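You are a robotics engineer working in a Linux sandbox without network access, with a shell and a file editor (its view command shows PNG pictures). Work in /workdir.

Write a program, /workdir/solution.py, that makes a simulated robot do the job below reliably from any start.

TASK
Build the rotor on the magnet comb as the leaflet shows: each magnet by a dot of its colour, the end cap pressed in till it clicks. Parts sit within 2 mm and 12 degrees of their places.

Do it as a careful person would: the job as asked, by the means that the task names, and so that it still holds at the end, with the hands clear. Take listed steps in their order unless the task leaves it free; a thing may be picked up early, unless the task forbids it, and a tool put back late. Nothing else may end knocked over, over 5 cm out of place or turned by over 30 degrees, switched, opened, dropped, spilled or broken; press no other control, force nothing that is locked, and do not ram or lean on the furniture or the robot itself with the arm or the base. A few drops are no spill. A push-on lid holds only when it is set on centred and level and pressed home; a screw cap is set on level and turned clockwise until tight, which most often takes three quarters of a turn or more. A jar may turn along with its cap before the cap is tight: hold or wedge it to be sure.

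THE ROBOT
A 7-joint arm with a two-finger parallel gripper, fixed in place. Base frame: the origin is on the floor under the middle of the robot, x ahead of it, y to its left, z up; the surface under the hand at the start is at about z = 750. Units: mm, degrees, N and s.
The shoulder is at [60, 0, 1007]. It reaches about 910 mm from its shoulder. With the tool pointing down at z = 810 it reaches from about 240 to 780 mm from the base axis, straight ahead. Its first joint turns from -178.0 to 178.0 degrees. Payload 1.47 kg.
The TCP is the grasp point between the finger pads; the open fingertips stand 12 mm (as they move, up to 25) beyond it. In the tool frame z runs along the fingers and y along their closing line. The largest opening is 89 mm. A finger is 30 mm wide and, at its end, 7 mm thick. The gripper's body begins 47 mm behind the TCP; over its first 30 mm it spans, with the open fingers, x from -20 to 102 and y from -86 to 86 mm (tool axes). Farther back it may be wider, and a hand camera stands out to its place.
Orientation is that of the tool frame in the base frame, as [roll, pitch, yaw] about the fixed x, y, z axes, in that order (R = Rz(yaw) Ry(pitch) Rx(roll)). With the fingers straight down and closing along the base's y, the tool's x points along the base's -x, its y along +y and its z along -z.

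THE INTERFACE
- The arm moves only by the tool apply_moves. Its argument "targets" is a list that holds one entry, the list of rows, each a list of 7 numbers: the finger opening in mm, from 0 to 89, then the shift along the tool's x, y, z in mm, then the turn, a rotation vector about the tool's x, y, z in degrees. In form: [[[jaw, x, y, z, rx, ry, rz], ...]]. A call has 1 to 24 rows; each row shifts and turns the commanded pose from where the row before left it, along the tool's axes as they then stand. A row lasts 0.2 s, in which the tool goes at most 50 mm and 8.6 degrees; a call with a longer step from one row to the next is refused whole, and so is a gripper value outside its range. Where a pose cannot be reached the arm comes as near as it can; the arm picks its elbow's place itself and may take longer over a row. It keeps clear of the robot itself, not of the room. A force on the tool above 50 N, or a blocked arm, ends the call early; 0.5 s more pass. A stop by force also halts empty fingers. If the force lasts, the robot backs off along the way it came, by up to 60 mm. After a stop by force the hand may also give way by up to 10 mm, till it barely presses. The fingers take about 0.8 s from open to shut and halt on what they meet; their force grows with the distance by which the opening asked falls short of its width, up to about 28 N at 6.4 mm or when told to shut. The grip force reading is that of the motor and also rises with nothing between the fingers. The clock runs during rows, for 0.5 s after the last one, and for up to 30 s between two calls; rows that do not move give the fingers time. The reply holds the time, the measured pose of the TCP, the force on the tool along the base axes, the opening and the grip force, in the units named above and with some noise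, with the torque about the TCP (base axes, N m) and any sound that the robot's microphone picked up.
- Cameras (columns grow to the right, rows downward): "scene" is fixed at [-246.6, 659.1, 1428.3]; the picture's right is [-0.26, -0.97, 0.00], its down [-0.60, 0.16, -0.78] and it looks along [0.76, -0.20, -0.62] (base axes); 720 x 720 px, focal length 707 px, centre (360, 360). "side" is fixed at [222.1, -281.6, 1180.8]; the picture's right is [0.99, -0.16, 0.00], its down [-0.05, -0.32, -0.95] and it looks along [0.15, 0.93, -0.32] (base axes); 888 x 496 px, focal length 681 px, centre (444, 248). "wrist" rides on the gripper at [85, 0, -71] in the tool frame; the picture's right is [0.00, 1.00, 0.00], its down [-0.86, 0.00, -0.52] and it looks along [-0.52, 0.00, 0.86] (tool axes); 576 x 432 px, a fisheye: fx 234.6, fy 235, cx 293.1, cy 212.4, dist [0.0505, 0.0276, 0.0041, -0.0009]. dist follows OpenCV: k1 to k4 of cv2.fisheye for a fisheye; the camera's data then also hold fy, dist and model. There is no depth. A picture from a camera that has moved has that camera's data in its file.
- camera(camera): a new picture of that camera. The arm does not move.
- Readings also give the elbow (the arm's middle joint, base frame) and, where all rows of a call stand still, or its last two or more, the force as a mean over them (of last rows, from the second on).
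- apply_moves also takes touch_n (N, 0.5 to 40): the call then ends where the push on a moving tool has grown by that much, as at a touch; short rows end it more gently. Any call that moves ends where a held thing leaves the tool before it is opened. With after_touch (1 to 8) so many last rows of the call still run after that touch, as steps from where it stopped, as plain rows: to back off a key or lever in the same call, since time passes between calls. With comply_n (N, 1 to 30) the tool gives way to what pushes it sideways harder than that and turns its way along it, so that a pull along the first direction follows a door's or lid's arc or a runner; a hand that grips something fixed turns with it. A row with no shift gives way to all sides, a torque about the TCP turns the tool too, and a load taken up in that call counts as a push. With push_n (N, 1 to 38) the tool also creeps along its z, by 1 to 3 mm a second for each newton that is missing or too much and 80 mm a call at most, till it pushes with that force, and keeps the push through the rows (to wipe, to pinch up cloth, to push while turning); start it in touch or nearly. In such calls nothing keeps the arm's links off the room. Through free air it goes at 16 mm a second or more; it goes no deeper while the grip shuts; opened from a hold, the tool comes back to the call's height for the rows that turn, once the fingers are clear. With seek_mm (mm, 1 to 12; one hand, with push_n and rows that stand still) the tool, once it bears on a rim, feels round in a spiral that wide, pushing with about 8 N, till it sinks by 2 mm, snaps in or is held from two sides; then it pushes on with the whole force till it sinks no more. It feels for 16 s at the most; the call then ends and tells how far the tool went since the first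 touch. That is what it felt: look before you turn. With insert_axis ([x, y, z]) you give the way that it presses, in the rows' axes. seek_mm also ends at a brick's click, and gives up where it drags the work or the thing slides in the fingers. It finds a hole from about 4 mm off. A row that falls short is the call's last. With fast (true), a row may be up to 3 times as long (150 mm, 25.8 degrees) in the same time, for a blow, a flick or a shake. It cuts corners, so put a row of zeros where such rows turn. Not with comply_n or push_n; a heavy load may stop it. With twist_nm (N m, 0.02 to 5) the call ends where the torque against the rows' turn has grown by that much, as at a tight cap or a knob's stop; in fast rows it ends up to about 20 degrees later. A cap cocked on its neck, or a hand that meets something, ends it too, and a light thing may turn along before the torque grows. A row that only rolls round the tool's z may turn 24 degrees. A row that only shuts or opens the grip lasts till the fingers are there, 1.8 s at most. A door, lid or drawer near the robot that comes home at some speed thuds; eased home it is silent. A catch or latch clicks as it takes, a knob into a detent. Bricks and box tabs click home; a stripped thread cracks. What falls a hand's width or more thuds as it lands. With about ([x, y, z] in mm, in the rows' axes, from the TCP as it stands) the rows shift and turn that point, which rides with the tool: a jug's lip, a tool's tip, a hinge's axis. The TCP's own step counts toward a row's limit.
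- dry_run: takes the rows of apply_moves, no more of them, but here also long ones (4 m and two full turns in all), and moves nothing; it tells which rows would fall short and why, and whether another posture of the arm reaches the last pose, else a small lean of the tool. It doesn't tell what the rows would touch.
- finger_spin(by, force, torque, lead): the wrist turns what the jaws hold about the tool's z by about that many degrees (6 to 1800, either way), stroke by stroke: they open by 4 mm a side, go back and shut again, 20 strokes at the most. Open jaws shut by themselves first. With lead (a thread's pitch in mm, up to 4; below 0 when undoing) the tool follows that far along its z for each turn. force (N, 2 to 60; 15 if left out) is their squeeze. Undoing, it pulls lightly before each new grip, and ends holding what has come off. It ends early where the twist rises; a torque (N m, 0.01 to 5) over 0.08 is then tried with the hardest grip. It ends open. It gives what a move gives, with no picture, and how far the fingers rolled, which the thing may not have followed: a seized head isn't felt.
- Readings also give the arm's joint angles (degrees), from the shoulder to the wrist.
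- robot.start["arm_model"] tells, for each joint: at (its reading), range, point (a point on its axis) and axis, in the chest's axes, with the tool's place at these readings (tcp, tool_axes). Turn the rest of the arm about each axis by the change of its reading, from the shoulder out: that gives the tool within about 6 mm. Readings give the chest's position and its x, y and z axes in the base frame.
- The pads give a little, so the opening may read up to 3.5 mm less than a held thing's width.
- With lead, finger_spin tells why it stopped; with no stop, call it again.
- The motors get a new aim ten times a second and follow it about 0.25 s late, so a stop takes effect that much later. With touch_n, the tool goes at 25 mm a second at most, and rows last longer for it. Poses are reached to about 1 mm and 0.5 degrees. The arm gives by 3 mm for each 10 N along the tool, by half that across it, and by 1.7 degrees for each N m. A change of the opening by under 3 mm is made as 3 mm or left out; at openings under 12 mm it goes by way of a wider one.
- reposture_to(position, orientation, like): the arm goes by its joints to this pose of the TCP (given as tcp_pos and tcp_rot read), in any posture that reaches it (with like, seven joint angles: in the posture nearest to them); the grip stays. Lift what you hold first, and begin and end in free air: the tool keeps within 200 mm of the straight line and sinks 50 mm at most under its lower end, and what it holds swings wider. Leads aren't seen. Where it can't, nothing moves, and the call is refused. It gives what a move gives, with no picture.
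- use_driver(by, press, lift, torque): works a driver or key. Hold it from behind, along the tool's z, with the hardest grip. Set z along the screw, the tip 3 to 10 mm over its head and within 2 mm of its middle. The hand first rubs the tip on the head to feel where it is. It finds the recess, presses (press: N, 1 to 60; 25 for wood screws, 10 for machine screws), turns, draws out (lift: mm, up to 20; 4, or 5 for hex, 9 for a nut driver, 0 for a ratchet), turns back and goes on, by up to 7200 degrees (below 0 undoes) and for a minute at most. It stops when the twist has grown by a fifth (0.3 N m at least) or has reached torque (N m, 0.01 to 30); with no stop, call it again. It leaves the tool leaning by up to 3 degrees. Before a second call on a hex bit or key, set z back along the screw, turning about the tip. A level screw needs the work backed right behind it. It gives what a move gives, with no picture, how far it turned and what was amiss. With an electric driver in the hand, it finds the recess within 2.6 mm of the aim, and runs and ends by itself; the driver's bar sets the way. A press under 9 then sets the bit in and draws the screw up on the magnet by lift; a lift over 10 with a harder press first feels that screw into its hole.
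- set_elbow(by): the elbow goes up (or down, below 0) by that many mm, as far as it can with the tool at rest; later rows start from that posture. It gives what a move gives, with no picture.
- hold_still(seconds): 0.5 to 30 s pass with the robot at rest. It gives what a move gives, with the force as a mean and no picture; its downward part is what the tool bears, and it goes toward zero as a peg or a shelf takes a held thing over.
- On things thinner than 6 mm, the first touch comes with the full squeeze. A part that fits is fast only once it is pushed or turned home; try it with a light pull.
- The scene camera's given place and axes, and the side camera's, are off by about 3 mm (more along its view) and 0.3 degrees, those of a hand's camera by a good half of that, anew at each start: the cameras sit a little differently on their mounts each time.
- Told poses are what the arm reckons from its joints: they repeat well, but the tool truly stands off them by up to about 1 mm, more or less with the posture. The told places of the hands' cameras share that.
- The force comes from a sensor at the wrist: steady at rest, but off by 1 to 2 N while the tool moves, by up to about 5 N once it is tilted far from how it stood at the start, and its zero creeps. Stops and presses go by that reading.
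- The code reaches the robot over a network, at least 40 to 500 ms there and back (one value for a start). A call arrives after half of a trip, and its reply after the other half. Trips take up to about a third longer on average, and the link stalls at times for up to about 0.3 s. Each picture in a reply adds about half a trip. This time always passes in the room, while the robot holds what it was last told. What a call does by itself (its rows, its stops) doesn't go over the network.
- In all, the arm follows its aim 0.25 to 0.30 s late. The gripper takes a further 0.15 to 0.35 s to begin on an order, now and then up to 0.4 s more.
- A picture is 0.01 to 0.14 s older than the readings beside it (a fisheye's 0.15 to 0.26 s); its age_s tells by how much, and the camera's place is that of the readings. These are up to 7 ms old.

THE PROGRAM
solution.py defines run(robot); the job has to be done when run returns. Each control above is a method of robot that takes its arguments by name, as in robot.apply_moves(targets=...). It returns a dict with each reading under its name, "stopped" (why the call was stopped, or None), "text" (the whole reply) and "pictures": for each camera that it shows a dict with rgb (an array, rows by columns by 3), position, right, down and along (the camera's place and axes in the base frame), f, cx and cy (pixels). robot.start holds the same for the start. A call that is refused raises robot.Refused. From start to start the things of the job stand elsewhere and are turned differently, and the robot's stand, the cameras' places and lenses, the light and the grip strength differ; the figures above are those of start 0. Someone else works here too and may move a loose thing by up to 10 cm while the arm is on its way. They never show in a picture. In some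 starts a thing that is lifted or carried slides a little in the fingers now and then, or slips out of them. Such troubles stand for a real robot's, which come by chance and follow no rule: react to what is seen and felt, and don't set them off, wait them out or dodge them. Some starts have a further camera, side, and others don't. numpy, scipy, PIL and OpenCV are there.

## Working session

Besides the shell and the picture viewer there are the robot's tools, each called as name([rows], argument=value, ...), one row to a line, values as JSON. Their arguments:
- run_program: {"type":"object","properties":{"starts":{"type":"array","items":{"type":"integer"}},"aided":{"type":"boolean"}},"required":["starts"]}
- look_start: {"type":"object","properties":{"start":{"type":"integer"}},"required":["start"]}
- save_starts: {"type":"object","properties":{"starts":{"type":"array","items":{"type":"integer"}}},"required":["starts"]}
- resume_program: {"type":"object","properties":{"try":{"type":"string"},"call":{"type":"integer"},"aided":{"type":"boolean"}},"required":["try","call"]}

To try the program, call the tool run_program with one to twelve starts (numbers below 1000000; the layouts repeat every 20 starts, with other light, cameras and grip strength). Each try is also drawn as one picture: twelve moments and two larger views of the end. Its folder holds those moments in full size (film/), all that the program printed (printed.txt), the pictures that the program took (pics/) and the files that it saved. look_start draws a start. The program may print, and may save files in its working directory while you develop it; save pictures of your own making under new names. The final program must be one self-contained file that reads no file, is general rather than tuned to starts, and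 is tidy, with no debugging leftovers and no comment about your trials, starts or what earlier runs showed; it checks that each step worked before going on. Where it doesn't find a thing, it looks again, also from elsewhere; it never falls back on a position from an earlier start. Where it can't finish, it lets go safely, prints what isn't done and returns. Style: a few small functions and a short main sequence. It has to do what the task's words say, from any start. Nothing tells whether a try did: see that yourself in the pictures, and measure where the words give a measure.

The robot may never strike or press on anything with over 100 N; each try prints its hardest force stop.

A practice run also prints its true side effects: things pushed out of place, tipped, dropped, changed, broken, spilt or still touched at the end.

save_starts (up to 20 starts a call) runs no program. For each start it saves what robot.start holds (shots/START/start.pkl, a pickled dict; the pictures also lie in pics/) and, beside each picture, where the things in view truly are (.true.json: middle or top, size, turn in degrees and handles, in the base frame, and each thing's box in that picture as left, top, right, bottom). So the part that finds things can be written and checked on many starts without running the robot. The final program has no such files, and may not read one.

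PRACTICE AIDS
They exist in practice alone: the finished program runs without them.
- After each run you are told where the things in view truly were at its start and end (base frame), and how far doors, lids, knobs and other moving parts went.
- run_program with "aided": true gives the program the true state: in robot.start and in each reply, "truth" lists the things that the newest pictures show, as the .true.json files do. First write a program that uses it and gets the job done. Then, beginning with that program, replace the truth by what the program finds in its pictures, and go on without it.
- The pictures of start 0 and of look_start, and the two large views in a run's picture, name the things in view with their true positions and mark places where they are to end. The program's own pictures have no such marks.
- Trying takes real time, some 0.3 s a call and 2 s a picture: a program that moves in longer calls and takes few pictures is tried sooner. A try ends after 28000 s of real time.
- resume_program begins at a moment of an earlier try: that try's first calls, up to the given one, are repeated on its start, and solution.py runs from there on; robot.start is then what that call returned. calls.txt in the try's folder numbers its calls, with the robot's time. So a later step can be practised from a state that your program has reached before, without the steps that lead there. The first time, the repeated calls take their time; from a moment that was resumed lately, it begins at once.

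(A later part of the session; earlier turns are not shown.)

```bash
cd /workdir && sed -n 420,860p solution.py
```

```text
    """Points that fill the fingers, their links, the gripper's body, the camera and the wrist, in the tool frame."""
    finger, link = jaw / 2 + 8, jaw / 2 + 25
    return np.concatenate([lattice((-15, -finger, -12), (15, finger, 22), 35),
                           lattice((-18, -link, -40), (18, link, -12), 35),
                           lattice((-20, -link - 17, -77), (20, link + 17, -40), 35),
                           lattice((45, -18, -85), (102, 18, -47), 35),
                           lattice((-45, -55, -290), (45, 55, -90), 50)])


class Arm:
    """Moves the tool to poses in the base frame. The yaw is counted on past a full turn."""

    def __init__(self, robot):
        self.robot, self.mount = robot, np.zeros(6)
        self.reading = robot.start
        self.position, self.rotation = self.measured()
        self.yaw, self.lean = bearing(-self.rotation.as_matrix()[:, 0]), 0.0
        self.yaw += 360 * round((self.roll(self.position, self.yaw) - self.reading["joint angles"][6]) / 360)
        self.jaw, self.clicked = min(self.reading["opening"], 89.0), False

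    def measured(self):
        return np.array(self.reading["tcp_pos"]), Rotation.from_euler("xyz", self.reading["tcp_rot"], degrees=True)

    def force(self):
        return np.array(self.reading.get("mean force", self.reading["wrist_force"]))

    @staticmethod
    def roll(position, yaw):
        """About where the last joint stands at this pose."""
        return bearing(position[:2] - SHOULDER) - yaw - 180

    def nearest_yaw(self, position, yaw, period=360):
        """Of the yaws that do the same, the nearest that the last joint allows."""
        yaws = wrap(yaw, period) + period * np.arange(-720 // period, 720 // period)
        return min(yaws, key=lambda y: abs(y - self.yaw) + 100 * max(abs(self.roll(position, y)) - 150, 0))

    def rows(self, position, yaw, lean, step):
        count = int(max(np.linalg.norm(position - self.position) / step,
                        np.hypot(yaw - self.yaw, lean - self.lean) / 7.5)) + 1
        shift, rotation, rows = (position - self.position) / count, self.rotation, []
        for part in np.arange(1, count + 1) / count:
            following = attitude(self.yaw + part * (yaw - self.yaw), self.lean + part * (lean - self.lean))
            turn = (rotation.inv() * following).as_rotvec(degrees=True)
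            rows.append([self.jaw, *rotation.inv().apply(shift), *turn])
            rotation = following
        return rows

    def send(self, rows, **options):
        for first in range(0, len(rows), 24):
            targets = [[[float(value) for value in row] for row in rows[first:first + 24]]]
            self.reading = self.robot.apply_moves(targets=targets, **options)
            self.clicked |= any(sound in str(self.reading.get("heard")) for sound in ("snap", "click"))
            if self.reading["stopped"]:
                return False
        return True

    def move(self, position, yaw=None, lean=None, jaw=None, step=45.0, **options):
        """One straight move; tells whether it ran to its end."""
        yaw, lean = self.yaw if yaw is None else yaw, self.lean if lean is None else lean
        self.jaw = self.jaw if jaw is None else jaw
        done = self.send(self.rows(position, yaw, lean, step) + [[self.jaw, 0, 0, 0, 0, 0, 0]], **options)
        reached, rotation = self.measured()
        # Half of a small miss is taken to last, the rest to be scatter.
        trust = 0.5 if done and np.linalg.norm(reached - position) < 2 else 1.0
        self.position = position + trust * (reached - position)
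        miss = (attitude(yaw, lean).inv() * rotation).as_rotvec()
        self.rotation = attitude(yaw, lean) * Rotation.from_rotvec(trust * miss)
        if np.linalg.norm(miss) > 0.01:
            facing = bearing(rotation.as_matrix()[:, 1]) - 90
            yaw += wrap(facing - yaw)
            lean = wrap((attitude(yaw).inv() * rotation).as_rotvec(degrees=True)[1])
        self.yaw, self.lean = yaw, lean
        return done

    def go(self, position, yaw=None, lean=None, jaw=None, step=45.0):
        """A move through free air that has to arrive."""
        yaw, lean = self.yaw if yaw is None else yaw, self.lean if lean is None else lean
        for attempt in range(4):
            done = self.move(position, yaw, lean, jaw, step)
            if done and np.linalg.norm(self.position - position) < 2 and np.hypot(self.yaw - yaw, self.lean - lean) < 2:
                return
            if "force" in str(self.reading["stopped"]) or np.linalg.norm(self.force()) > 10:
                break
            if attempt == 1:
                self.straighten()
                self.move(at(position[:2], self.position[2]), yaw, lean)
        raise Unfinished(f"the hand does not get to {np.round(position)}")

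    def straighten(self):
        """Rises, and brings the elbow back over the line from the shoulder to the hand."""
        self.move(at(self.position[:2], max(self.position[2], BENCH + 200)))
        self.move(self.position, lean=0.0)
        like = [bearing(self.position[:2] - SHOULDER), 0, 0, 130, 0, 50, self.roll(self.position, self.yaw)]
        try:
            self.reading = self.robot.reposture_to(
                position=self.reading["tcp_pos"], orientation=self.reading["tcp_rot"], like=list(map(float, like)))
        except self.robot.Refused:
            return
        self.position, self.rotation = self.measured()

    def rise(self, height, step=45.0):
        if self.position[2] < height - 2:
            self.go(at(self.position[:2], height), step=step)

    def feel(self, position, force, step=2.0):
        """Moves gently till it touches something; tells whether it got there untouched."""
        return self.move(position, step=step, touch_n=force)

    def descend(self, position):
        """Goes down to a place, the last part gently; tells whether it got there untouched."""
        self.go(position + [0, 0, 45])
        return self.feel(position, 5, step=5)

    def work_down(self, position, enough, force):
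        """Feels its way down, a little aside where it catches; tells whether it got below the height enough."""
        for shift in [np.zeros(2), *[size * heading(angle) for size in (0.9, 1.8) for angle in range(0, 360, 60)]]:
            self.move(at(position[:2] + shift, self.position[2]))
            self.feel(position + [*shift, 0], force, step=2.5)
            if self.position[2] < enough:
                return True
            self.move(self.position + [0, 0, 3])
        return False

    def lift(self, height):
        """Lifts what is gripped, gently at first; lets go if it does not come."""
        if not self.feel(self.position + [0, 0, 8], 8) and "force" in self.reading["stopped"]:
            self.set_jaw(min(self.reading["opening"] + 4, 89.0))
            self.rise(self.position[2] + 30, step=5)
            self.set_jaw(0.0)
        self.rise(height, step=20)

    def set_jaw(self, opening):
        self.jaw = opening
        self.send([[opening, 0, 0, 0, 0, 0, 0]] * 2)
        return self.reading["opening"]

    def grip(self):
        """Shuts the fingers in small steps, so that they strike nothing hard."""
        self.jaw = 0.0
        steps = np.arange(self.reading["opening"] - 4, 3, -4)[:9]
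        self.send([[opening, 0, 0, 0, 0, 0, 0] for opening in (*steps, 0, 0)])

    def holds(self, width):
        return abs(self.reading["opening"] - width) < min(width / 2, 3.0)

    def holds_something(self):
        return self.jaw == 0 and self.reading["opening"] > 2

    def look(self, camera="wrist"):
        picture = self.robot.camera(camera=camera)["pictures"][camera]
        return View(picture, self.mount) if camera == "wrist" else View(picture)

    def look_down_on(self, place, height, yaw, jaw=None):
        """A picture with the hand camera plumb over the place, or as near to that as the arm reaches."""
        position = at(place + CAMERA_OUT * heading(yaw), height)
        while not within_reach(position, yaw, 0.0):
            position[:2] -= 10 * heading(bearing(position[:2] - SHOULDER))
        self.go(position, self.nearest_yaw(position, yaw), 0.0, jaw)
        return self.look()


# ---------------------------------------------------------------- the work place

class Station:
    """What is known of the work place. Its own axes: along the trays' rows, and away from the robot."""

    def __init__(self, centre, first_red):
        self.bench, self.centre, self.first_red = BENCH, centre, first_red
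        self.angle = bearing(centre - SHOULDER) - 90
        self.trays, self.loose, self.emptied, self.mounted = {}, {}, set(), set()
        self.strays, self.last_pick = [], centre

    def local(self, places):
        return turned(places - self.centre, -self.angle)

    def place(self, local):
        return self.centre + turned(local, self.angle)

    @property
    def travel(self):
        return self.bench + 118

    def on_plate(self, point):
        return abs(self.local(point[:2])).max() < PLATE

    def sockets(self, colour):
        centre, angle = self.trays[colour]
        return centre + turned(SOCKETS, angle)

    def slot_bearings(self, colour):
        return self.first_red + np.arange(colour == "blue", SLOTS, 2) * 360 / SLOTS

    def obstacles(self, points, but=None):
        """For each fixture and loose part: how far the points lie beside it, and its top."""
        blocks = [((0, 0), (PLATE, PLATE), 0, PLATE_TOP), ((0, 0), (0, 0), 33, RING_SEAT), ((0, 0), (0, 0), RIM, 62),
                  ((-625, 0), (300, 600), 0, 115), ((605, 0), (300, 600), 0, 30)]
        for colour, (centre, _) in self.trays.items():
            blocks += [(self.local(centre), (75, 45), 0, 6)]
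            blocks += [(socket, (7.3, 5.3), 0, 17.5 if colour in self.emptied else MAGNET_TOP)
                       for socket in self.local(self.sockets(colour))]
        blocks += [(self.local(centre), (0, 0), RIM, RING_HEIGHT if name == "ring" else CAP_HEIGHT)
                   for name, centre in self.loose.items() if name != but]
        blocks += [(self.local(point[:2]), (0, 0), 4.5, point[2] + 3 - self.bench)
                   for pose in self.strays for point in face_points(pose, lattice((-12, 0), (12, 0), 6))]
        middles, halves, radii, tops = (np.array(column, float) for column in zip(*blocks))
        beyond = abs(self.local(points[..., None, :2]) - middles) - halves
        gaps = np.linalg.norm(np.maximum(beyond, 0), axis=-1) + np.minimum(beyond.max(-1), 0) - radii
        return gaps, self.bench + tops

    def ground(self, points, margin):
        """The highest surface within the margin of each point."""
        gaps, tops = self.obstacles(points)
        return np.where(gaps < margin, tops, self.bench).max(-1)

    def clearance(self, points, but=None):
        """The least distance of the points from the fixtures, the parts and the leaflet."""
        gaps, tops = self.obstacles(points, but)
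        leaflet = (90 + 0.67 * (points[:, 2] - self.bench) - self.local(points[:, :2])[:, 1]) * 0.83
        return min(np.maximum(gaps, points[:, 2:] - tops).min(), leaflet.min())


def find_comb(arm):
    """Gives the comb's rough place, from the fixed cameras or else from the hand's, and a look from above."""
    views = [View(picture) for picture in arm.robot.start["pictures"].values()]
    for facing in (0, 45, -45, 90, -90):
        guesses = sorted((spot_comb(view, np.array([300.0, 0.0]), 750, BENCH) for view in views), key=lambda g: -g[0])
        for score, centre, _ in guesses:
            if score > 0.07 and 280 < np.linalg.norm(centre - SHOULDER) < 760:
                view = arm.look_down_on(centre, BENCH + 260, bearing(centre - SHOULDER) - 180)
                score, centre, first_red = spot_comb(view, centre, 120, BENCH, 1.0)
                if score > 0.09:
                    return Station(centre, first_red)
        views = [arm.look_down_on(SHOULDER + 520 * heading(facing), BENCH + 280, facing - 180), arm.look("scene")]
    raise Unfinished("the comb is not found")


def feel_comb_top(arm, station):
    """Touches the comb's top with shut fingers, which gives the bench's height."""
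    top = station.bench + COMB_TOP + FINGERTIP
    arm.go(at(station.centre, top + 20), jaw=0.0)
    arm.set_jaw(0.0)
    if arm.feel(at(station.centre, top - 15), 3):
        raise Unfinished("the comb's top is not felt")
    arm.move(arm.position - [0, 0, 1.5])
    station.bench = arm.reading["tcp_pos"][2] - FINGERTIP - COMB_TOP
    arm.rise(top + 20)


def calibrate(arm, station):
    """Looks at the dots from all round, and fits the comb's place and the hand camera's mounting to them."""
    pictures, pixels = [], []
    for turn, ahead, height in ((0, 0, 100), (0, 70, 100), (90, 0, 100), (90, 70, 130), (180, 0, 100),
                                (180, 70, 100), (-90, 70, 130), (-90, 0, 100)):
        outward = bearing(station.centre - SHOULDER)
        yaw = outward - 225 + turn
        ahead *= -0.4 if abs(wrap(yaw - outward)) < 90 else 1
        arm.go(at(station.centre + ahead * heading(yaw), station.bench + height), yaw, jaw=89.0)
        view = arm.look()
        score, centre, first_red = spot_comb(view, station.centre, 30, station.bench, 0.5, True)
        if score > 0.09:
            first_red = station.first_red + wrap(first_red - station.first_red, 720 / SLOTS)
            pictures.append(view.picture)
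            pixels.append(dot_pixels(view, centre, first_red, station.bench))
    if len(pictures) < 5:
        raise Unfinished("the comb's dots are not seen well enough")

    def misses(x):
        dots = at(dot_places(x[:2], x[2]), station.bench + COMB_TOP)
        seen = [View(picture, x[3:]).project(dots) - found for picture, found in zip(pictures, pixels)]
        return np.concatenate([np.ravel(seen), x[3:6] * 0.2, x[6:] * 2])

    fit = least_squares(misses, [*station.centre, station.first_red, *np.zeros(6)], loss="soft_l1", f_scale=0.5)
    station.centre, station.first_red, arm.mount = fit.x[:2], fit.x[2], fit.x[3:]


def look_at_tray(arm, station, centre, angle):
    """A close look from over the front row, where no top covers the label."""
    return arm.look_down_on(centre + turned([25, -25], angle), station.travel, angle - 180)


def measure_tray(arm, station, colour, centre, angle):
    view = look_at_tray(arm, station, centre, angle)
    _, centre, angle = spot_tray(view, colour, centre, 60, station.bench, 1.0)
    centre, angle, shown = fit_tray(view, colour, centre, angle, station.bench)
    if np.sum(shown > 0.12) >= 6:
        station.trays[colour] = centre, angle


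def find_trays(arm, station):
    for viewpoint in ((0, -60), (-150, -100), (150, -100), (0, 0)):
        view = arm.look_down_on(station.place(viewpoint), station.bench + 260, station.angle - 90)
        for colour in ("red", "blue"):
            score, centre, angle = spot_tray(view, colour, station.centre, 320, station.bench, 2.0)
            if score > 0.4 and colour not in station.trays:
                measure_tray(arm, station, colour, centre, angle)
        if len(station.trays) == 2:
            station.angle = bearing(sum(heading(angle) for _, angle in station.trays.values()))
            return
    raise Unfinished("the magnet trays are not found")


# ---------------------------------------------------------------- handling

def choose_grasp(arm, station, name, position, jaw):
    """The yaw and lean at which the hand keeps clearest of everything else."""
    def merit(grasp):
        yaw, lean = grasp
        room = station.clearance(position + attitude(yaw, lean).apply(hand_points(jaw)), but=name)
        strain = lean + abs(arm.roll(position, yaw)) / 60
        return min(room, 25) - strain - 1000 * (not within_reach(position, yaw, lean))

    yaws = [yaw for yaw in range(-450, 120, 10) if abs(arm.roll(position, yaw)) < 160]
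    return max(((yaw, lean) for yaw in yaws for lean in (0, 5, 10, 15, 20)), key=merit)


def look_at_comb(arm, station, jaw=None):
    arm.rise(station.travel)
    return arm.look_down_on(station.centre, station.travel, arm.yaw, jaw)


def lower_in(arm, base, depth, width, force):
    """Lowers what is held past the comb's top; tells whether it went in.

    base is where the TCP would be if the thing's foot stood on the bench."""
    return arm.work_down(base + [0, 0, depth], base[2] + COMB_TOP - 7, force) and arm.holds(width)


def note_loose_parts(arm, station):
    view = survey(arm, station, (0, 15))
    for name in {"ring", "cap"} - station.mounted:
        score, centre = spot_part(view, station, name)
        if score > 0.25:
            station.loose[name] = centre


def free_places(station):
    """Places on the bench in front of the comb, those between the trays first."""
    return station.place(sorted(lattice((-120, -180), (120, -90), 15), key=lambda local: np.hypot(*local + [0, 125])))


def freest(station, places):
    return max(places, key=lambda place: min(station.clearance(at(place[None], station.bench)), 60))


def set_down(arm, station, place=None, yaw=None):
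    """Sets what is held on the bench, at the freest place unless one is given, and lets go."""
    if place is None:
        note_loose_parts(arm, station)
        place = freest(station, free_places(station))
    arm.go(at(place, station.travel), yaw, 0.0)
    arm.feel(at(place, station.bench + 15), 3, step=2.5)
    station.last_pick = place
    arm.set_jaw(min(arm.reading["opening"] + 16, 89.0))
    arm.rise(station.travel)


def move_aside(arm, station, place=None):
    """Grips what the fingers have come down on and sets it on the bench; tells whether there was anything."""
    arm.move(arm.position + [0, 0, 1])
    arm.grip()
    arm.lift(station.travel)
    held = arm.holds_something()
    if held:
        station.loose.clear()
        set_down(arm, station, place)
    return held


def grip_on_ground(arm, position):
    """Goes down till the fingers touch, and shuts them just above that."""
    if not arm.descend(position + [0, 0, 15]):
        arm.move(arm.position + [0, 0, 3])
    if arm.work_down(position - [0, 0, 4], position[2] + 3, 3):
        arm.move(arm.position + [0, 0, 0.6])
        arm.grip()


# ---------------------------------------------------------------- righting what has fallen over

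# The opening, the point of the pads that holds the thing, and lean, shift and height of that point before and after.
TIPPING = {"magnet": (18.0, (-FINGER_HALF, 0, FINGERTIP), [(60, 9, 0), (-30, 2, 25)]),
           "cap": (76.0, (-8, 0, 13), [(72, 0, 20), (-45, 0, 28)])}


def tipping_poses(station, thing, centre, yaw):
    """The TCP and lean where the hand grips a thing low from the side, and where it sets it down turned."""
    _, pad, stages = TIPPING[thing]
    return [(at(centre + shift * heading(yaw), station.bench + height) - attitude(yaw, lean).apply(pad), lean)
            for lean, shift, height in stages]


def room_to_tip(station, thing, centre, yaw):
    """How clear the hand keeps; it has to lean across the arm."""
    poses, hand = tipping_poses(station, thing, centre, yaw), hand_points(TIPPING[thing][0])
    if not 55 < abs(wrap(Arm.roll(centre, yaw))) < 100 or not all(within_reach(tcp, yaw, lean) for tcp, lean in poses):
        return -np.inf
    return min(station.clearance(tcp + attitude(yaw, lean).apply(hand), but=thing) for tcp, lean in poses)


def roomiest(station, thing, places):
    """The place and yaw with the most room to tip a thing over."""
    choices = [(place, bearing(place - SHOULDER) - 180 + turn) for place in places for turn in (80, -80, 65, -65)]
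    return max(choices, key=lambda choice: min(room_to_tip(station, thing, *choice), 22))


def tip_over(arm, station, thing, centre, yaw):
    """Grips a thing with the hand leaning far over, leans the other way and lets go where it touches the bench."""
    jaw, ((grip, lean), (release, other_way)) = TIPPING[thing][0], tipping_poses(station, thing, centre, yaw)
    arm.go(at(grip[:2], BENCH + 200), arm.nearest_yaw(grip, yaw), 0.0, jaw)
    arm.straighten()
    arm.go(at(grip[:2], station.travel), lean=lean)
    grip_on_ground(arm, grip)
    arm.lift(station.bench + 65)
    if arm.holds_something():
        arm.go(at(release[:2], station.bench + 65), lean=other_way)
        arm.feel(release - [0, 0, 6], 1.5, step=1.5)
        arm.set_jaw(jaw + 12)
    arm.rise(station.travel, step=20)
    arm.go(arm.position, lean=0.0)


def turn_cap_over(arm, station, centre):
    """Tips over a cap that lies on its hub, or first moves it to where there is room for that."""
    _, yaw = roomiest(station, "cap", [centre])
    if room_to_tip(station, "cap", centre, yaw) > 8:
        tip_over(arm, station, "cap", centre, yaw)
        return
    rim = at(centre, station.bench + 32)
    arm.go(at(centre, station.travel), *choose_grasp(arm, station, "cap", rim, 76.0), 76.0)
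    arm.descend(rim)
    move_aside(arm, station, roomiest(station, "cap", free_places(station))[0])


# ---------------------------------------------------------------- ring and cap

def survey(arm, station, viewpoint, jaw=None):
    arm.rise(station.travel)
    return arm.look_down_on(station.place(viewpoint), station.bench + 260, station.angle - 90, jaw)


def spot_part(view, station, name):
```

```bash
cd /workdir && sed -n 860,1262p solution.py
```

```text
def spot_part(view, station, name):
    places = station.centre + grid(440, 2.0)
    local = station.local(places)
    allowed = (abs(local[..., 0]) < 370) & (local[..., 1] > -260) & (local[..., 1] < 160)
    allowed &= np.linalg.norm(local, axis=-1) > 50
    return (spot_ring if name == "ring" else spot_cap)(view, places, allowed, station.bench, 2.0)


def clear_leaning_cap(arm, station):
    """Takes a cap that leans on the ring by its rim and lays it on the bench; tells whether one is seen there."""
    height = station.bench + PLATE_TOP + RIM
    gold = gold_round(look_at_comb(arm, station), station.centre, height)
    if len(gold) < 400:
        return False
    middle = at(gold.mean(0), height)
    yaw = arm.nearest_yaw(middle, bearing(middle[:2] - station.centre))
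    lean = max(lean for lean in (0, 10, 20, 30) if lean == 0 or within_reach(middle + [0, 0, 80], yaw, lean))
    grip = middle - attitude(yaw, lean).apply([0, 0, 10])
    arm.go(at(grip[:2], station.travel), yaw, lean)
    arm.descend(grip)
    move_aside(arm, station)
    return True


def find_part(arm, station, name, tries=3):
    """Looks for the ring or the cap till a look from above confirms it; gives its centre and that look."""
    fit = fit_ring if name == "ring" else fit_cap
    for viewpoint in ((0, 15), (-170, 40), (170, 40), (0, -80)):
        score, centre = spot_part(survey(arm, station, viewpoint, 89.0), station, name)
        if score < 0.25:
            continue
        view = arm.look_down_on(centre, station.travel + 25, bearing(centre - SHOULDER) - 180)
        centre, contrast = fit(view, centre, station.bench)
        if contrast > 0.35:
            station.loose[name] = centre
            return centre, view
    if name == "cap" and tries and clear_leaning_cap(arm, station):
        return find_part(arm, station, name, tries - 1)
    raise Unfinished(f"the {name} is not found")


def take_part(arm, station, name):
    """Picks up the ring by its wall or the cap by its hub; gives the part's foot from the TCP and its bearing."""
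    fit, width, jaw, height = {"ring": (fit_ring, 2 * RIM, 76.0, 40.0), "cap": (fit_cap, 2 * HUB, 36.0, 38.0)}[name]
    for _ in range(8):
        centre, view = find_part(arm, station, name)
        spokes = spoke_bearing(view, centre, station.bench)
        yaw, lean = choose_grasp(arm, station, name, at(centre, station.bench + height), jaw)
        # The pads take the part at the same place however the tool leans.
        grip = at(centre, station.bench + height - 16) - attitude(yaw, lean).apply([0, 0, 16]) + [0, 0, lean / 5]
        arm.go(at(grip[:2], station.travel), yaw, lean, jaw)
        if not arm.descend(grip):
            if not move_aside(arm, station) and name == "cap":
                turn_cap_over(arm, station, centre)
            continue
        again, contrast = fit(arm.look(), centre, station.bench)
        if contrast < 0.2 or np.linalg.norm(again - centre) > 4:
            continue
        arm.grip()
        if arm.holds(width):
            foot = arm.rotation.inv().apply(at(centre, station.bench) - arm.position)
            arm.lift(station.travel)
            del station.loose[name]
            return foot, spokes - arm.yaw
        arm.set_jaw(jaw)
    raise Unfinished(f"the {name} cannot be taken")


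def carry_to_comb(arm, station, foot, yaw):
    """Brings a part over the comb; gives where the TCP would be if the part stood on the bench there."""
    base = at(station.centre, station.bench) - attitude(yaw, arm.lean).apply(foot)
    arm.go(at(base[:2], station.travel), yaw)
    return base


def mount_ring(arm, station):
    for _ in range(5):
        foot, _ = take_part(arm, station, "ring")
        base = carry_to_comb(arm, station, foot, arm.nearest_yaw(station.centre, station.angle - 90))
        if arm.holds(2 * RIM) and lower_in(arm, base, RING_SEAT - 1, 2 * RIM, 6):
            arm.set_jaw(72.0)
        elif arm.holds(2 * RIM):
            set_down(arm, station)
        if ring_is_seated(look_at_comb(arm, station, 89.0), station.centre, station.bench):
            station.mounted.add("ring")
            return
    raise Unfinished("the ring does not go over the comb")


def put_cap_on(arm, station):
    """Sets the cap into the ring's mouth with a spoke along the trays' rows."""
    foot, spokes = take_part(arm, station, "cap")
    yaws = wrap(station.angle - spokes, 60) + np.arange(-480, 180, 60)
    base = carry_to_comb(arm, station, foot, min(yaws, key=lambda y: abs(arm.roll(station.centre, y))))
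    if arm.holds(2 * HUB):
        arm.work_down(base + [0, 0, CAP_SEAT - 2], base[2] + CAP_SEAT + 2, 6)
    arm.set_jaw(40.0)


def press_home(arm):
    """Presses down ever harder, giving way sideways, till the click is heard; then eases off."""
    def push_to(force):
        felt = arm.force()
        shift = arm.rotation.inv().apply([0.15 * felt[0], 0.15 * felt[1], -0.38 * (force - felt[2])])
        arm.send([[arm.jaw, *shift / 2, 0, 0, 0]] * 2 + [[arm.jaw, 0, 0, 0, 0, 0, 0]] * 3)

    for _ in range(14):
        if arm.clicked or arm.force()[2] > 42:
            break
        push_to(min(arm.force()[2] + 9, 45))
    for _ in range(3):
        if arm.force()[2] > 3:
            push_to(0)
    arm.position = arm.measured()[0]


def press_cap(arm, station):
    """Feels with shut fingertips whether the cap lies level, and only then presses it: a cocked one would jam."""
    top = at(station.centre, station.bench + CAP_SEAT + CAP_HEIGHT + FINGERTIP)
    arm.go(top + [0, 0, 25])
    arm.set_jaw(0.0)
    level = not arm.feel(top - [0, 0, 3], 3) and arm.position[2] < top[2] + 1.6
    if level:
        press_home(arm)
    arm.rise(top[2] + 25)
    return level


def take_cap_off(arm, station, centre):
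    arm.go(at(centre, arm.position[2]), jaw=40.0)
    arm.descend(at(centre, station.bench + CAP_SEAT + 39))
    move_aside(arm, station)


def mount_cap(arm, station):
    arm.clicked = False
    for _ in range(12):
        centre, contrast = fit_cap(look_at_comb(arm, station, 89.0), station.centre, station.bench + CAP_SEAT)
        if contrast < 0.25:
            put_cap_on(arm, station)
        elif arm.clicked:
            station.mounted.add("cap")
            return
        elif not press_cap(arm, station):
            take_cap_off(arm, station, centre)
    raise Unfinished("the cap does not click home")


# ---------------------------------------------------------------- a dropped magnet

def open_to_view(station, view, places):
    """Which places near the bench top are not hidden by the comb's top."""
    sight = places + (view.position[:2] - places) * 50 / (view.position[2] - station.bench - 8)
    return distance(sight, station.centre) > RIM


def doubt(station, colour, pose):
    """What speaks against a fit: a standing magnet neither floats nor sinks, and a label resembles a lying one."""
    if pose[4] == 90:
        foot, support = np.array([pose[2] - MAGNET[2] / 2, station.ground(pose, 5)]) - station.bench
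        return float(not PLATE_TOP * station.on_plate(pose) - 7 < foot < min(support, PLATE_TOP) + 5)
    centre, angle = station.trays[colour]
    on_label = np.all(abs(turned(pose[:2] - centre, -angle) - LABEL) < [26, 8])
    return 0.11 * (on_label and abs(wrap(pose[3] - angle, 180)) < 25)


def strays_round(arm, station, colour, around, least):
    """Takes three looks, the first from plumb above a place; gives the poses of loose magnets, the nearest first."""
    arm.rise(station.travel)
    views = [arm.look_down_on(around + turned(shift, station.angle), station.travel + 20, station.angle - 90, 60.0)
             for shift in ((0, 0), (-60, 50), (60, 50))]
    return strays_in(views, station, colour, around, least)


def fit_stray(views, station, colour, pose):
    """Fits a lying magnet to those views in which the comb does not hide it."""
    on_white = station.on_plate(pose)
    if on_white:
        pose = np.array([*pose[:2], station.bench + PLATE_TOP + 3, *pose[3:]])
    line = face_points(pose, lattice((-18, 0), (18, 0), 9))[:, :2]
    unhidden = [view for view in views if open_to_view(station, view, line).all()]
    return fit_lying(unhidden or views[:1], colour, pose, on_white)


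def strays_in(views, station, colour, around, least):
    places = around + grid(150, 1.0)
    free_bench = np.all(abs(station.local(places) + [0, 80]) < [300, 155], -1)
    allowed = [free_bench & open_to_view(station, view, places) for view in views]
    spotted = spot_lying(views, colour, places, allowed, station.bench)
    fits = [fit_stray(views, station, colour, pose) for pose in spotted]
    ends = [end for pose, shown in fits if shown > least for end in face_points(pose, np.array([[-14, 0], [14, 0]]))]
    beside_comb = distance(places, station.centre) > RIM + 3
    tops = spot_standing(views, colour, places, allowed[0] & beside_comb, station.bench)
    fits += [fit_standing(views, colour, top) for top in tops if all(distance(top, end) > 6 for end in ends)]
    poses = [pose for pose, shown in fits if shown - doubt(station, colour, pose) > least]
    return sorted(poses, key=lambda pose: distance(pose, around))


def find_stray(arm, station, colour):
    """Searches outward from the last pick till a look from right above confirms a magnet; gives its pose."""
    places = sorted(station.place(lattice((-160, -160), (160, 20), 160)), key=lambda p: distance(p, station.last_pick))
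    for least, around in itertools.product((0.2, 0.14), [station.last_pick, *places]):
        seen = strays_round(arm, station, colour, around, least)
        for guess in seen:
            close = seen if distance(guess, around) < 20 else strays_round(arm, station, colour, guess[:2], least)
            if close and distance(close[0], guess) < 20:
                station.strays, station.last_pick = close[1:], close[0][:2]
                return close[0]
    raise Unfinished(f"a {colour} magnet is not found")


def pinch(station, pose, yaw, shift):
    """A grasp from above on a lying magnet: merit, the fingertips' middle, yaw and opening."""
    face = face_points(pose, lattice((-16, -4), (16, 4), 2)) + [0, 0, MAGNET[1] / 2]
    along, across = (turned(face[:, :2] - pose[:2], -yaw) - [shift, 0]).T
    held, near = abs(along) < FINGER_HALF, abs(along) < FINGER_HALF + 2
    if held.mean() < 0.2:
        return None
    low, high = across[held].min(), across[held].max()
    middle = pose[:2] + turned([shift, (low + high) / 2], yaw)
    jaw = 2 * abs(across[near] - (low + high) / 2).max() + 5
    top = min(face[held & (abs(across - side) < 1.5), 2].max() for side in (low, high))
    path = lattice((-FINGER_HALF, (high - low) / 2), (FINGER_HALF, jaw / 2 + 7), 2)
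    path = middle + turned(np.concatenate([path, -path]), yaw)
    depths = top - station.ground(path, np.array([-2.0, 0.3, 1.0, 2.5])[:, None, None]).max(-1)
    hand = hand_points(jaw)
    room = station.clearance(at(middle, top - 4 + FINGERTIP) + attitude(yaw).apply(hand[hand[:, 2] < 0]))
    skew = abs(wrap(yaw - pose[3], 180))
    merit = np.clip(depths, -1, 2.5) @ [4, 4, 2, 1] + min(room, 6) - min(skew, 110 - skew) / 10 + 3 * held.mean()
    return merit - 100 * (not within_reach(at(middle, top + FINGERTIP), yaw, 0.0)), at(middle, top), yaw, jaw


def choose_pinch(station, pose, tried):
    """The best grasp from above, and rather not one that has failed."""
    def merit(grasp):
        alike = [distance(grasp[1], top) < 8 and abs(wrap(grasp[2] - yaw, 180)) < 25 for top, yaw in tried]
        return grasp[0] - 6 * sum(alike)

    grasps = [pinch(station, pose, station.angle + turn, shift)
              for turn in range(0, 360, 5) for shift in np.arange(-24, 25, 1.5)]
    return max(filter(None, grasps), key=merit)[1:]


def lift_out(arm, station, pose, tried):
    """Lays a magnet where there is room to stand it up."""
    place, along = roomiest(station, "magnet", [place for place in free_places(station) if distance(place, pose) > 30])
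    top, yaw, jaw = choose_pinch(station, pose, tried)
    arm.go(at(top[:2], station.travel), arm.nearest_yaw(top, yaw), 0.0, jaw)
    grip_on_ground(arm, top + [0, 0, FINGERTIP - 4])
    arm.lift(station.travel)
    if not arm.holds_something():
        tried.append((top, yaw))
        if station.strays:
            station.last_pick = station.strays[len(tried) % len(station.strays)][:2]
        return
    turn = arm.nearest_yaw(place, along - (pose[3] - yaw) * (arm.reading["opening"] > 10), 180)
    set_down(arm, station, place + turned(top[:2] - pose[:2], turn - yaw), turn)


def recover_magnet(arm, station, colour):
    """Finds a magnet that is neither in its tray nor in the comb and gets it upright; gives its top and bearing."""
    station.emptied.add(colour)
    note_loose_parts(arm, station)
    tried = []
    for _ in range(16):
        pose = find_stray(arm, station, colour)
        if pose[4] == 90:
            return pose[:3] + [0, 0, MAGNET[2] / 2], pose[3] + 90
        room, yaw = max((room_to_tip(station, "magnet", pose[:2], yaw), yaw) for yaw in (pose[3], pose[3] + 180))
        on_bench = station.ground(face_points(pose, lattice((-16, 0), (16, 0), 8)), 5).max() == station.bench
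        if on_bench and pose[2] < station.bench + 8 and room > 8:
            tip_over(arm, station, "magnet", pose[:2], yaw)
        else:
            lift_out(arm, station, pose, tried)
    raise Unfinished(f"a dropped {colour} magnet cannot be stood up")


def grip_outermost(arm, grips):
    """Edges along the grips, shutting the fingers at each, till their side gets hold of something."""
    jaw = arm.jaw
    for grip in grips:
        arm.feel(grip, 3)
        arm.grip()
        if arm.holds_something():
            return
        arm.set_jaw(jaw)


def part_magnets(arm, station, colour):
    """Two magnets that stand together are gripped as one, so the outer one along the trays' rows is set apart.

    Where the fingers get both, they set them down in line with the rows, and the second round parts them."""
    for _ in range(2):
        top, _ = recover_magnet(arm, station, colour)
        yaw = arm.nearest_yaw(top, station.angle, 180)
        grips = top + at(np.arange(30, 12, -2.5)[:, None] * heading(yaw), FINGERTIP - GRIP_DEPTH)
        arm.go(at(grips[0, :2], station.travel), yaw, 0.0, 34.0)
        if arm.descend(grips[0]):
            grip_outermost(arm, grips)
        arm.lift(station.travel)
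        if arm.holds_something():
            place = freest(station, [place for place in free_places(station) if distance(place, top) > 60])
            set_down(arm, station, place, arm.nearest_yaw(place, station.angle - 90, 180))


# ---------------------------------------------------------------- the magnets

def take_magnet(arm, station, top, angle):
    """Picks up a standing magnet by its faces; gives its foot from the TCP, or None if it is not held so.

    Where something stands in the fingers' way, their sides take it by its edges, to be set down elsewhere."""
    station.last_pick = top[:2]
    for turn, shift in ((0, 0), (90, 11), (90, -11)):
        grip = top + at(shift * heading(angle + turn), FINGERTIP - GRIP_DEPTH)
        arm.rise(station.travel)
        arm.go(at(grip[:2], station.travel), arm.nearest_yaw(top, angle + turn, 180), 0.0, 18.0)
        if arm.descend(grip):
            arm.grip()
            break
    foot = arm.rotation.inv().apply(top - [0, 0, MAGNET[2]] - arm.measured()[0]) * [1, 0, 1]
    arm.lift(station.travel)
    return foot if arm.holds(MAGNET[1]) else None


def insert_magnet(arm, station, foot, slot):
    """Lowers the held magnet inside the ring and into its slot; tells whether it was let go there."""
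    yaw = arm.nearest_yaw(station.centre, slot + 90, 180)
    base = at(station.centre + SLOT_CIRCLE * heading(slot), station.bench) - attitude(yaw).apply(foot)
    inside_ring = base[:2] - heading(slot)
    arm.go(at(inside_ring, station.travel), yaw)
    if arm.holds(MAGNET[1]):
        arm.feel(at(inside_ring, base[2] + COMB_TOP + 3), 4, step=3)
    inserted = arm.holds(MAGNET[1]) and lower_in(arm, base, COMB_TOP - 12, MAGNET[1], 4)
    if inserted:
        arm.set_jaw(14.0)
    arm.rise(station.travel)
    return inserted


def magnets_in_tray(arm, station, colour):
    """The tops and bearings of the magnets that stand in their sockets, upright or leaning."""
    centre, angle = station.trays[colour]
    view = look_at_tray(arm, station, centre, angle)
    sockets, height = station.sockets(colour), station.bench + MAGNET_TOP
    leaning = sockets[:, None] + np.linspace(-4, 4, 5)[:, None] * heading(angle + 90)
    shown = magnet_tops(view, colour, leaning, angle, height).max(1)
    return [(at(socket, height), angle) for socket in sockets[shown > 0.15]]


def mount_magnets(arm, station, colour):
    slots, misfit = station.slot_bearings(colour), False
    for _ in range(20):
        empty = slots[~slots_filled(look_at_comb(arm, station), station.centre, slots, colour, station.bench)]
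        if len(empty) == 0:
            station.mounted.add(colour)
            return
        magnets = magnets_in_tray(arm, station, colour)
        if misfit and not magnets and len(empty) > 1:
            part_magnets(arm, station, colour)
        for (top, angle), slot in zip(magnets or [recover_magnet(arm, station, colour)], empty):
            foot = take_magnet(arm, station, top, angle)
            if foot is None or not insert_magnet(arm, station, foot, slot):
                break
        misfit = arm.holds_something()
        if misfit:
            set_down(arm, station)
    raise Unfinished(f"not all {colour} magnets are in")


# ---------------------------------------------------------------- the job

def learn_station(arm):
    station = find_comb(arm)
    feel_comb_top(arm, station)
    calibrate(arm, station)
    find_trays(arm, station)
    return station


def withdraw(arm, station):
    """Sets down what is still held and takes the hand clear."""
    with contextlib.suppress(Unfinished, arm.robot.Refused):
        if station and arm.holds_something():
            arm.rise(station.travel, step=10)
            set_down(arm, station)
    with contextlib.suppress(arm.robot.Refused):
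        arm.set_jaw(min(arm.reading["opening"] + 10, 89.0))
        arm.move(at(arm.position[:2], max(arm.position[2], BENCH + 200)), step=15)


def run(robot):
    arm, station = Arm(robot), None
    try:
        station = learn_station(arm)
        mount_ring(arm, station)
        mount_magnets(arm, station, "red")
        mount_magnets(arm, station, "blue")
        mount_cap(arm, station)
        print("The rotor is built.")
    except (Unfinished, robot.Refused) as trouble:
        missing = [words for name, words in STEPS.items() if not station or name not in station.mounted]
        print(f"Stopped, as {trouble}. Not done: {', '.join(missing)}.")
    withdraw(arm, station)
```

View /workdir/runs/042_start8154/film.png

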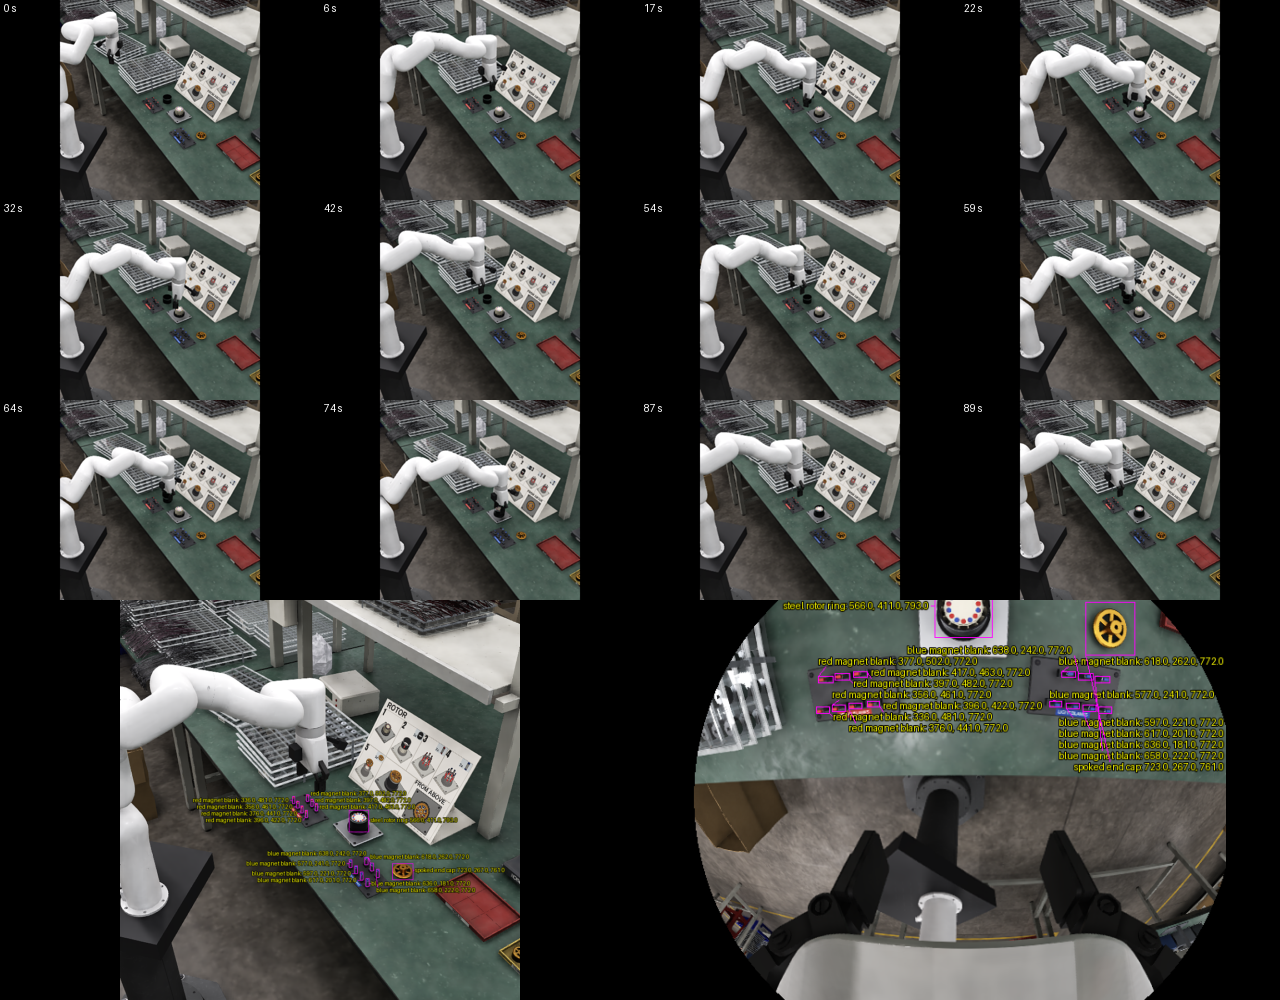

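```bash
cd /workdir && python3 -c "
import cv2
im=cv2.imread('runs/042_start8154/pics/059_wrist.png')
big=cv2.resize(im[0:300,140:440],None,fx=3,fy=3,interpolation=cv2.INTER_CUBIC)
cv2.imwrite('v/r8154.png',big)
"; cat runs/042_start8154/pics/059_wrist.json; ls; cat mont.py; cat src/z_dev.py
```

```text
{"position": [564.8, 409.9, 936.5], "right": [0.7079, -0.7063, 0.0003], "down": [-0.6044, -0.6055, 0.5177], "along": [-0.3654, -0.3667, -0.8556], "f": 234.6, "cx": 293.1, "cy": 212.4, "fy": 235.0, "dist": [0.0505, 0.0276, 0.0041, -0.0009], "model": "fisheye", "age_s": 0.19}__pycache__
b2.py
b3.py
b4.py
ba1.py
ba2.py
bias.py
cl.py
d3.npy
ds.pkl
ds.py
ds_027.pkl
ds_old.pkl
dv.py
ed.py
ev.pkl
ev.py
ev2.py
fin.py
fv.py
hooks
lf.py
lib.py
mk.sh
mont.py
nt.sh
old
pics
pr.py
rs.py
runs
shots
sl.py
solution.py
src
st.py
start0
t1.py
t2.py
t3.py
t4.py
t5.py
v
xb.py
import sys,glob,cv2,json,numpy as np
rows=[]
run=sys.argv[1]
tiles=[]
for d in sorted(glob.glob(f'runs/{run}_start*'),key=lambda d:int(d.split('start')[1])):
    P=sorted(glob.glob(d+'/pics/*wrist.png'))
    # pictures taken plumb over the comb share the last one's camera place
    J=[json.load(open(p[:-4]+'.json')) for p in P]
    pos=np.array([j['position'] for j in J]); near=[i for i in range(len(P)) if np.linalg.norm(pos[i]-pos[-1])<14]
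    far=max(i for i in range(len(P)) if i not in near)
    before=max(i for i in near if i<far)
    pair=[]
    for i in (before,near[-1]):
        im=cv2.imread(P[i]); j=J[i]
        cx,cy=int(j['cx']),int(j['cy']-j['f']*0.553)
        c=im[max(cy-60,0):max(cy-60,0)+125,cx-62:cx+63]; c=cv2.resize(c,(312,312),interpolation=cv2.INTER_CUBIC)
        cv2.putText(c,d.split('start')[1],(4,18),0,0.6,(0,0,255),2); pair.append(c)
    tiles.append(np.hstack(pair))
while len(tiles)%2: tiles.append(np.zeros_like(tiles[0]))
cv2.imwrite('v/mont.png',np.vstack([np.hstack(tiles[i:i+2]) for i in range(0,len(tiles),2)]))


# ---- practice only
import pickle, traceback, time
_LOG = []
_STATE = {}
np.set_printoptions(suppress=True)
_NOTES = []
def note(*a):
    line = " ".join(str(x) for x in [f"[{len(_LOG)}]", *[np.round(x, 2) if isinstance(x, (float, np.floating, np.ndarray)) else x for x in a]])
    _NOTES.append(line)
    if a[0].isupper(): print(line)
def truth_of(colour, pose):
    T = [t for n, k, q in _LOG[-6:] for t in q.get("truth", []) if colour in t["name"]]
    if not T: return ""
    t = min(T, key=lambda t: np.linalg.norm(np.array(t["centre"]) - pose[:3]))
    return f"TRUE {t['centre']} {t['yaw']} {t['tilt']}"
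class _Rec:
    def __init__(s, robot):
        s.r = robot; s.start = robot.start; s.Refused = robot.Refused
    def __getattr__(s, n):
        def f(**k):
            r = getattr(s.r, n)(**k)
            q = dict(r); q["pictures"] = {c: {**p, "rgb": cv2.imencode(".png", p["rgb"])[1]} for c, p in r.get("pictures", {}).items()}
            q["by"] = [x.name for x in traceback.extract_stack()[:-1] if x.filename == __file__][1:] if "__file__" in globals() else []
            if "arm" in _STATE: q["mount"] = _STATE["arm"].mount
            if "station" in _STATE: q["station"] = __import__("copy").deepcopy(_STATE["station"].__dict__)
            _LOG.append((n, k, q))
            if "heard" in r: note("HEARD", r["heard"])
            if r["stopped"] and "as much as was asked" not in r["stopped"]:
                st = _STATE.get("station"); p = np.array(r["tcp_pos"]); _STATE["arm"].lost_at = p
                note("STOP", r["stopped"][:60], q["by"][2:5], len(k.get("targets", [[]])[0]), st and st.local(p[:2]).round(), p[2].round())
            return r
        return f
def _keep(cls, name):
    init = cls.__init__
    def f(s, *a, **k):
        init(s, *a, **k); _STATE[name] = s
    cls.__init__ = f
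_keep(Arm, "arm"); _keep(Station, "station")
#HOOK
_run = run
def run(robot):
    t = time.time()
    try:
        _run(_Rec(robot))
    except Exception:
        print(traceback.format_exc())
    pickle.dump(_LOG, open("log.pkl", "wb"))
    open("notes.txt", "w").write("\n".join(_NOTES) + "\n")
    print("real", round(time.time() - t))
```

View /workdir/v/r8154.png

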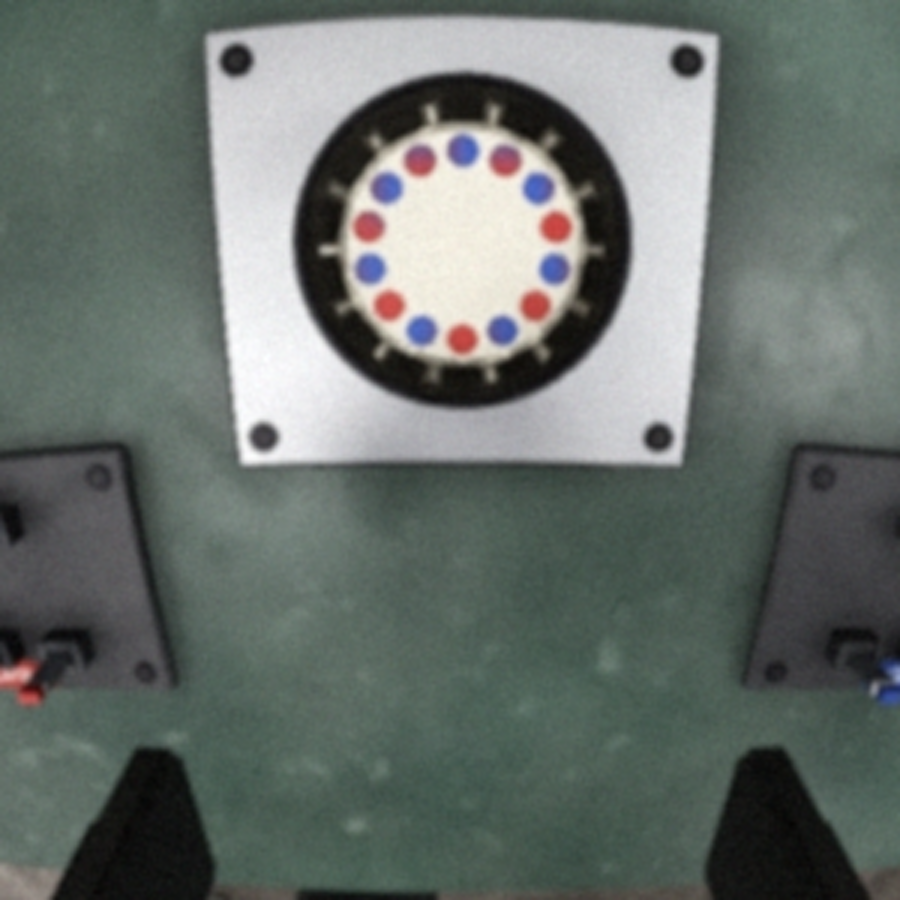

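```bash
cd /workdir && cat lib.py | head -60; cat mk.sh; cat fin.py; cat ed.py; ls hooks
```

```text
import json,pickle,numpy as np,cv2
def load(s):
    return pickle.load(open(f'/workdir/shots/{s}/start.pkl','rb'))
def truth(s):
    th={}
    for c in ['scene','wrist','side']:
        try: t=json.load(open(f'/workdir/shots/{s}/pics/000_{c}.true.json'))
        except: continue
        for x in t['things']: th[(x['name'],tuple(x['centre']))]=x
    return list(th.values())
def proj(p,X):
    X=np.asarray(X,float)
    d=X-np.asarray(p['position'])
    x=d@np.asarray(p['right']);y=d@np.asarray(p['down']);z=d@np.asarray(p['along'])
    if p.get('model')=='fisheye':
        r=np.hypot(x,y)+1e-9;t=np.arctan2(r,z);k=p['dist']
        td=t*(1+k[0]*t**2+k[1]*t**4+k[2]*t**6+k[3]*t**8)
        return np.stack([p['cx']+p['f']*td*x/r,p['cy']+p['fy']*td*y/r],-1)
    return np.stack([p['cx']+p['f']*x/z,p['cy']+p['f']*y/z],-1)
def ortho(p,c,z,half,res):
    g=np.arange(-half,half+1e-6,res)
    X=np.stack(np.broadcast_arrays(c[0]+g[None,:],c[1]-g[:,None],z),-1)
    uv=proj(p,X).astype(np.float32)
    return cv2.remap(p['rgb'],uv[...,0],uv[...,1],cv2.INTER_CUBIC)
def save(n,im): cv2.imwrite('/workdir/v/'+n+'.png',im[...,::-1])
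def tile(L,n):
    L=list(L)
    while len(L)%n: L.append(np.zeros_like(L[0]))
    return np.vstack([np.hstack(L[i:i+n]) for i in range(0,len(L),n)])
from scipy.optimize import least_squares
from scipy.spatial.transform import Rotation as Rot
def corr(p,d):
    A=np.array([p['right'],p['down'],p['along']]).T
    q=dict(p);q['position']=p['position']+A@d[:3]
    A=A@Rot.from_rotvec(d[3:],degrees=True).as_matrix()
    q['right'],q['down'],q['along']=A.T
    return q
def samp(p,X):
    uv=proj(p,X).astype(np.float32);sh=uv.shape[:-1];uv=uv.reshape(-1,sh[-1],2)
    return cv2.remap(p['rgb'].astype(np.float32),uv[...,0],uv[...,1],cv2.INTER_LINEAR).reshape(*sh,3)
def dots(c,z,r,a):
    t=np.radians(a+np.arange(14)*360/14)
    return np.stack([c[0]+r*np.cos(t),c[1]+r*np.sin(t),np.full(14,z)],-1)
def centroids(p,P):
    g=np.arange(-3.6,3.61,.2);G=np.stack(np.meshgrid(g,g),-1).reshape(-1,2);G=G[np.hypot(*G.T)<3.6]
    G=np.c_[G,np.zeros(len(G))];P=P.copy()
    for i in range(8):
        v=samp(p,P[:,None]+G).min(-1)
        lo=np.percentile(v,15,axis=1)[:,None];hi=np.percentile(v,85,axis=1)[:,None]
        w=np.clip(((hi-v)/(hi-lo)-.2)/.6,0,1)
        P+=(w@G)/w.sum(1)[:,None]
    return P
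# usage: sh mk.sh [hook] ["settings"]
cd /workdir; python3 - "${1:-none}" "${2:-}" <<'P'
import glob,sys
s=''.join(open(f).read() for f in sorted(glob.glob('src/[a-y]_*.py')))
s+=open('src/z_dev.py').read().replace('#HOOK\n',sys.argv[2]+'\n'+open(f'hooks/{sys.argv[1]}.py').read())
open('solution.py','w').write(s)
P
python3 -m py_compile solution.py
"""Builds the final single file from src/ without the practice notes."""
import glob, re, ast
s = ''.join(open(f).read() for f in sorted(glob.glob('/workdir/src/[a-y]_*.py')))
s = s.replace('''    for pose, shown in fits:
        note("stray", pose, shown, truth_of(colour, pose))
''', '')
s = ''.join(l for l in s.splitlines(True) if not re.match(r'\s*note\(', l))
assert 'note(' not in s and 'truth' not in s
ast.parse(s)
open('/workdir/solution.py', 'w').write(s)
print(len(s.splitlines()), 'lines; long:', [i + 1 for i, l in enumerate(s.splitlines()) if len(l) > 120])
def sub(f,a,b):
    f='/workdir/src/'+f
    s=open(f).read(); assert s.count(a)==1,(f,a,s.count(a)); open(f,'w').write(s.replace(a,b))
cap.py
capnote.py
drop.py
learn.py
map.py
near.py
none.py
parts.py
press.py
reds.py
text.py
```

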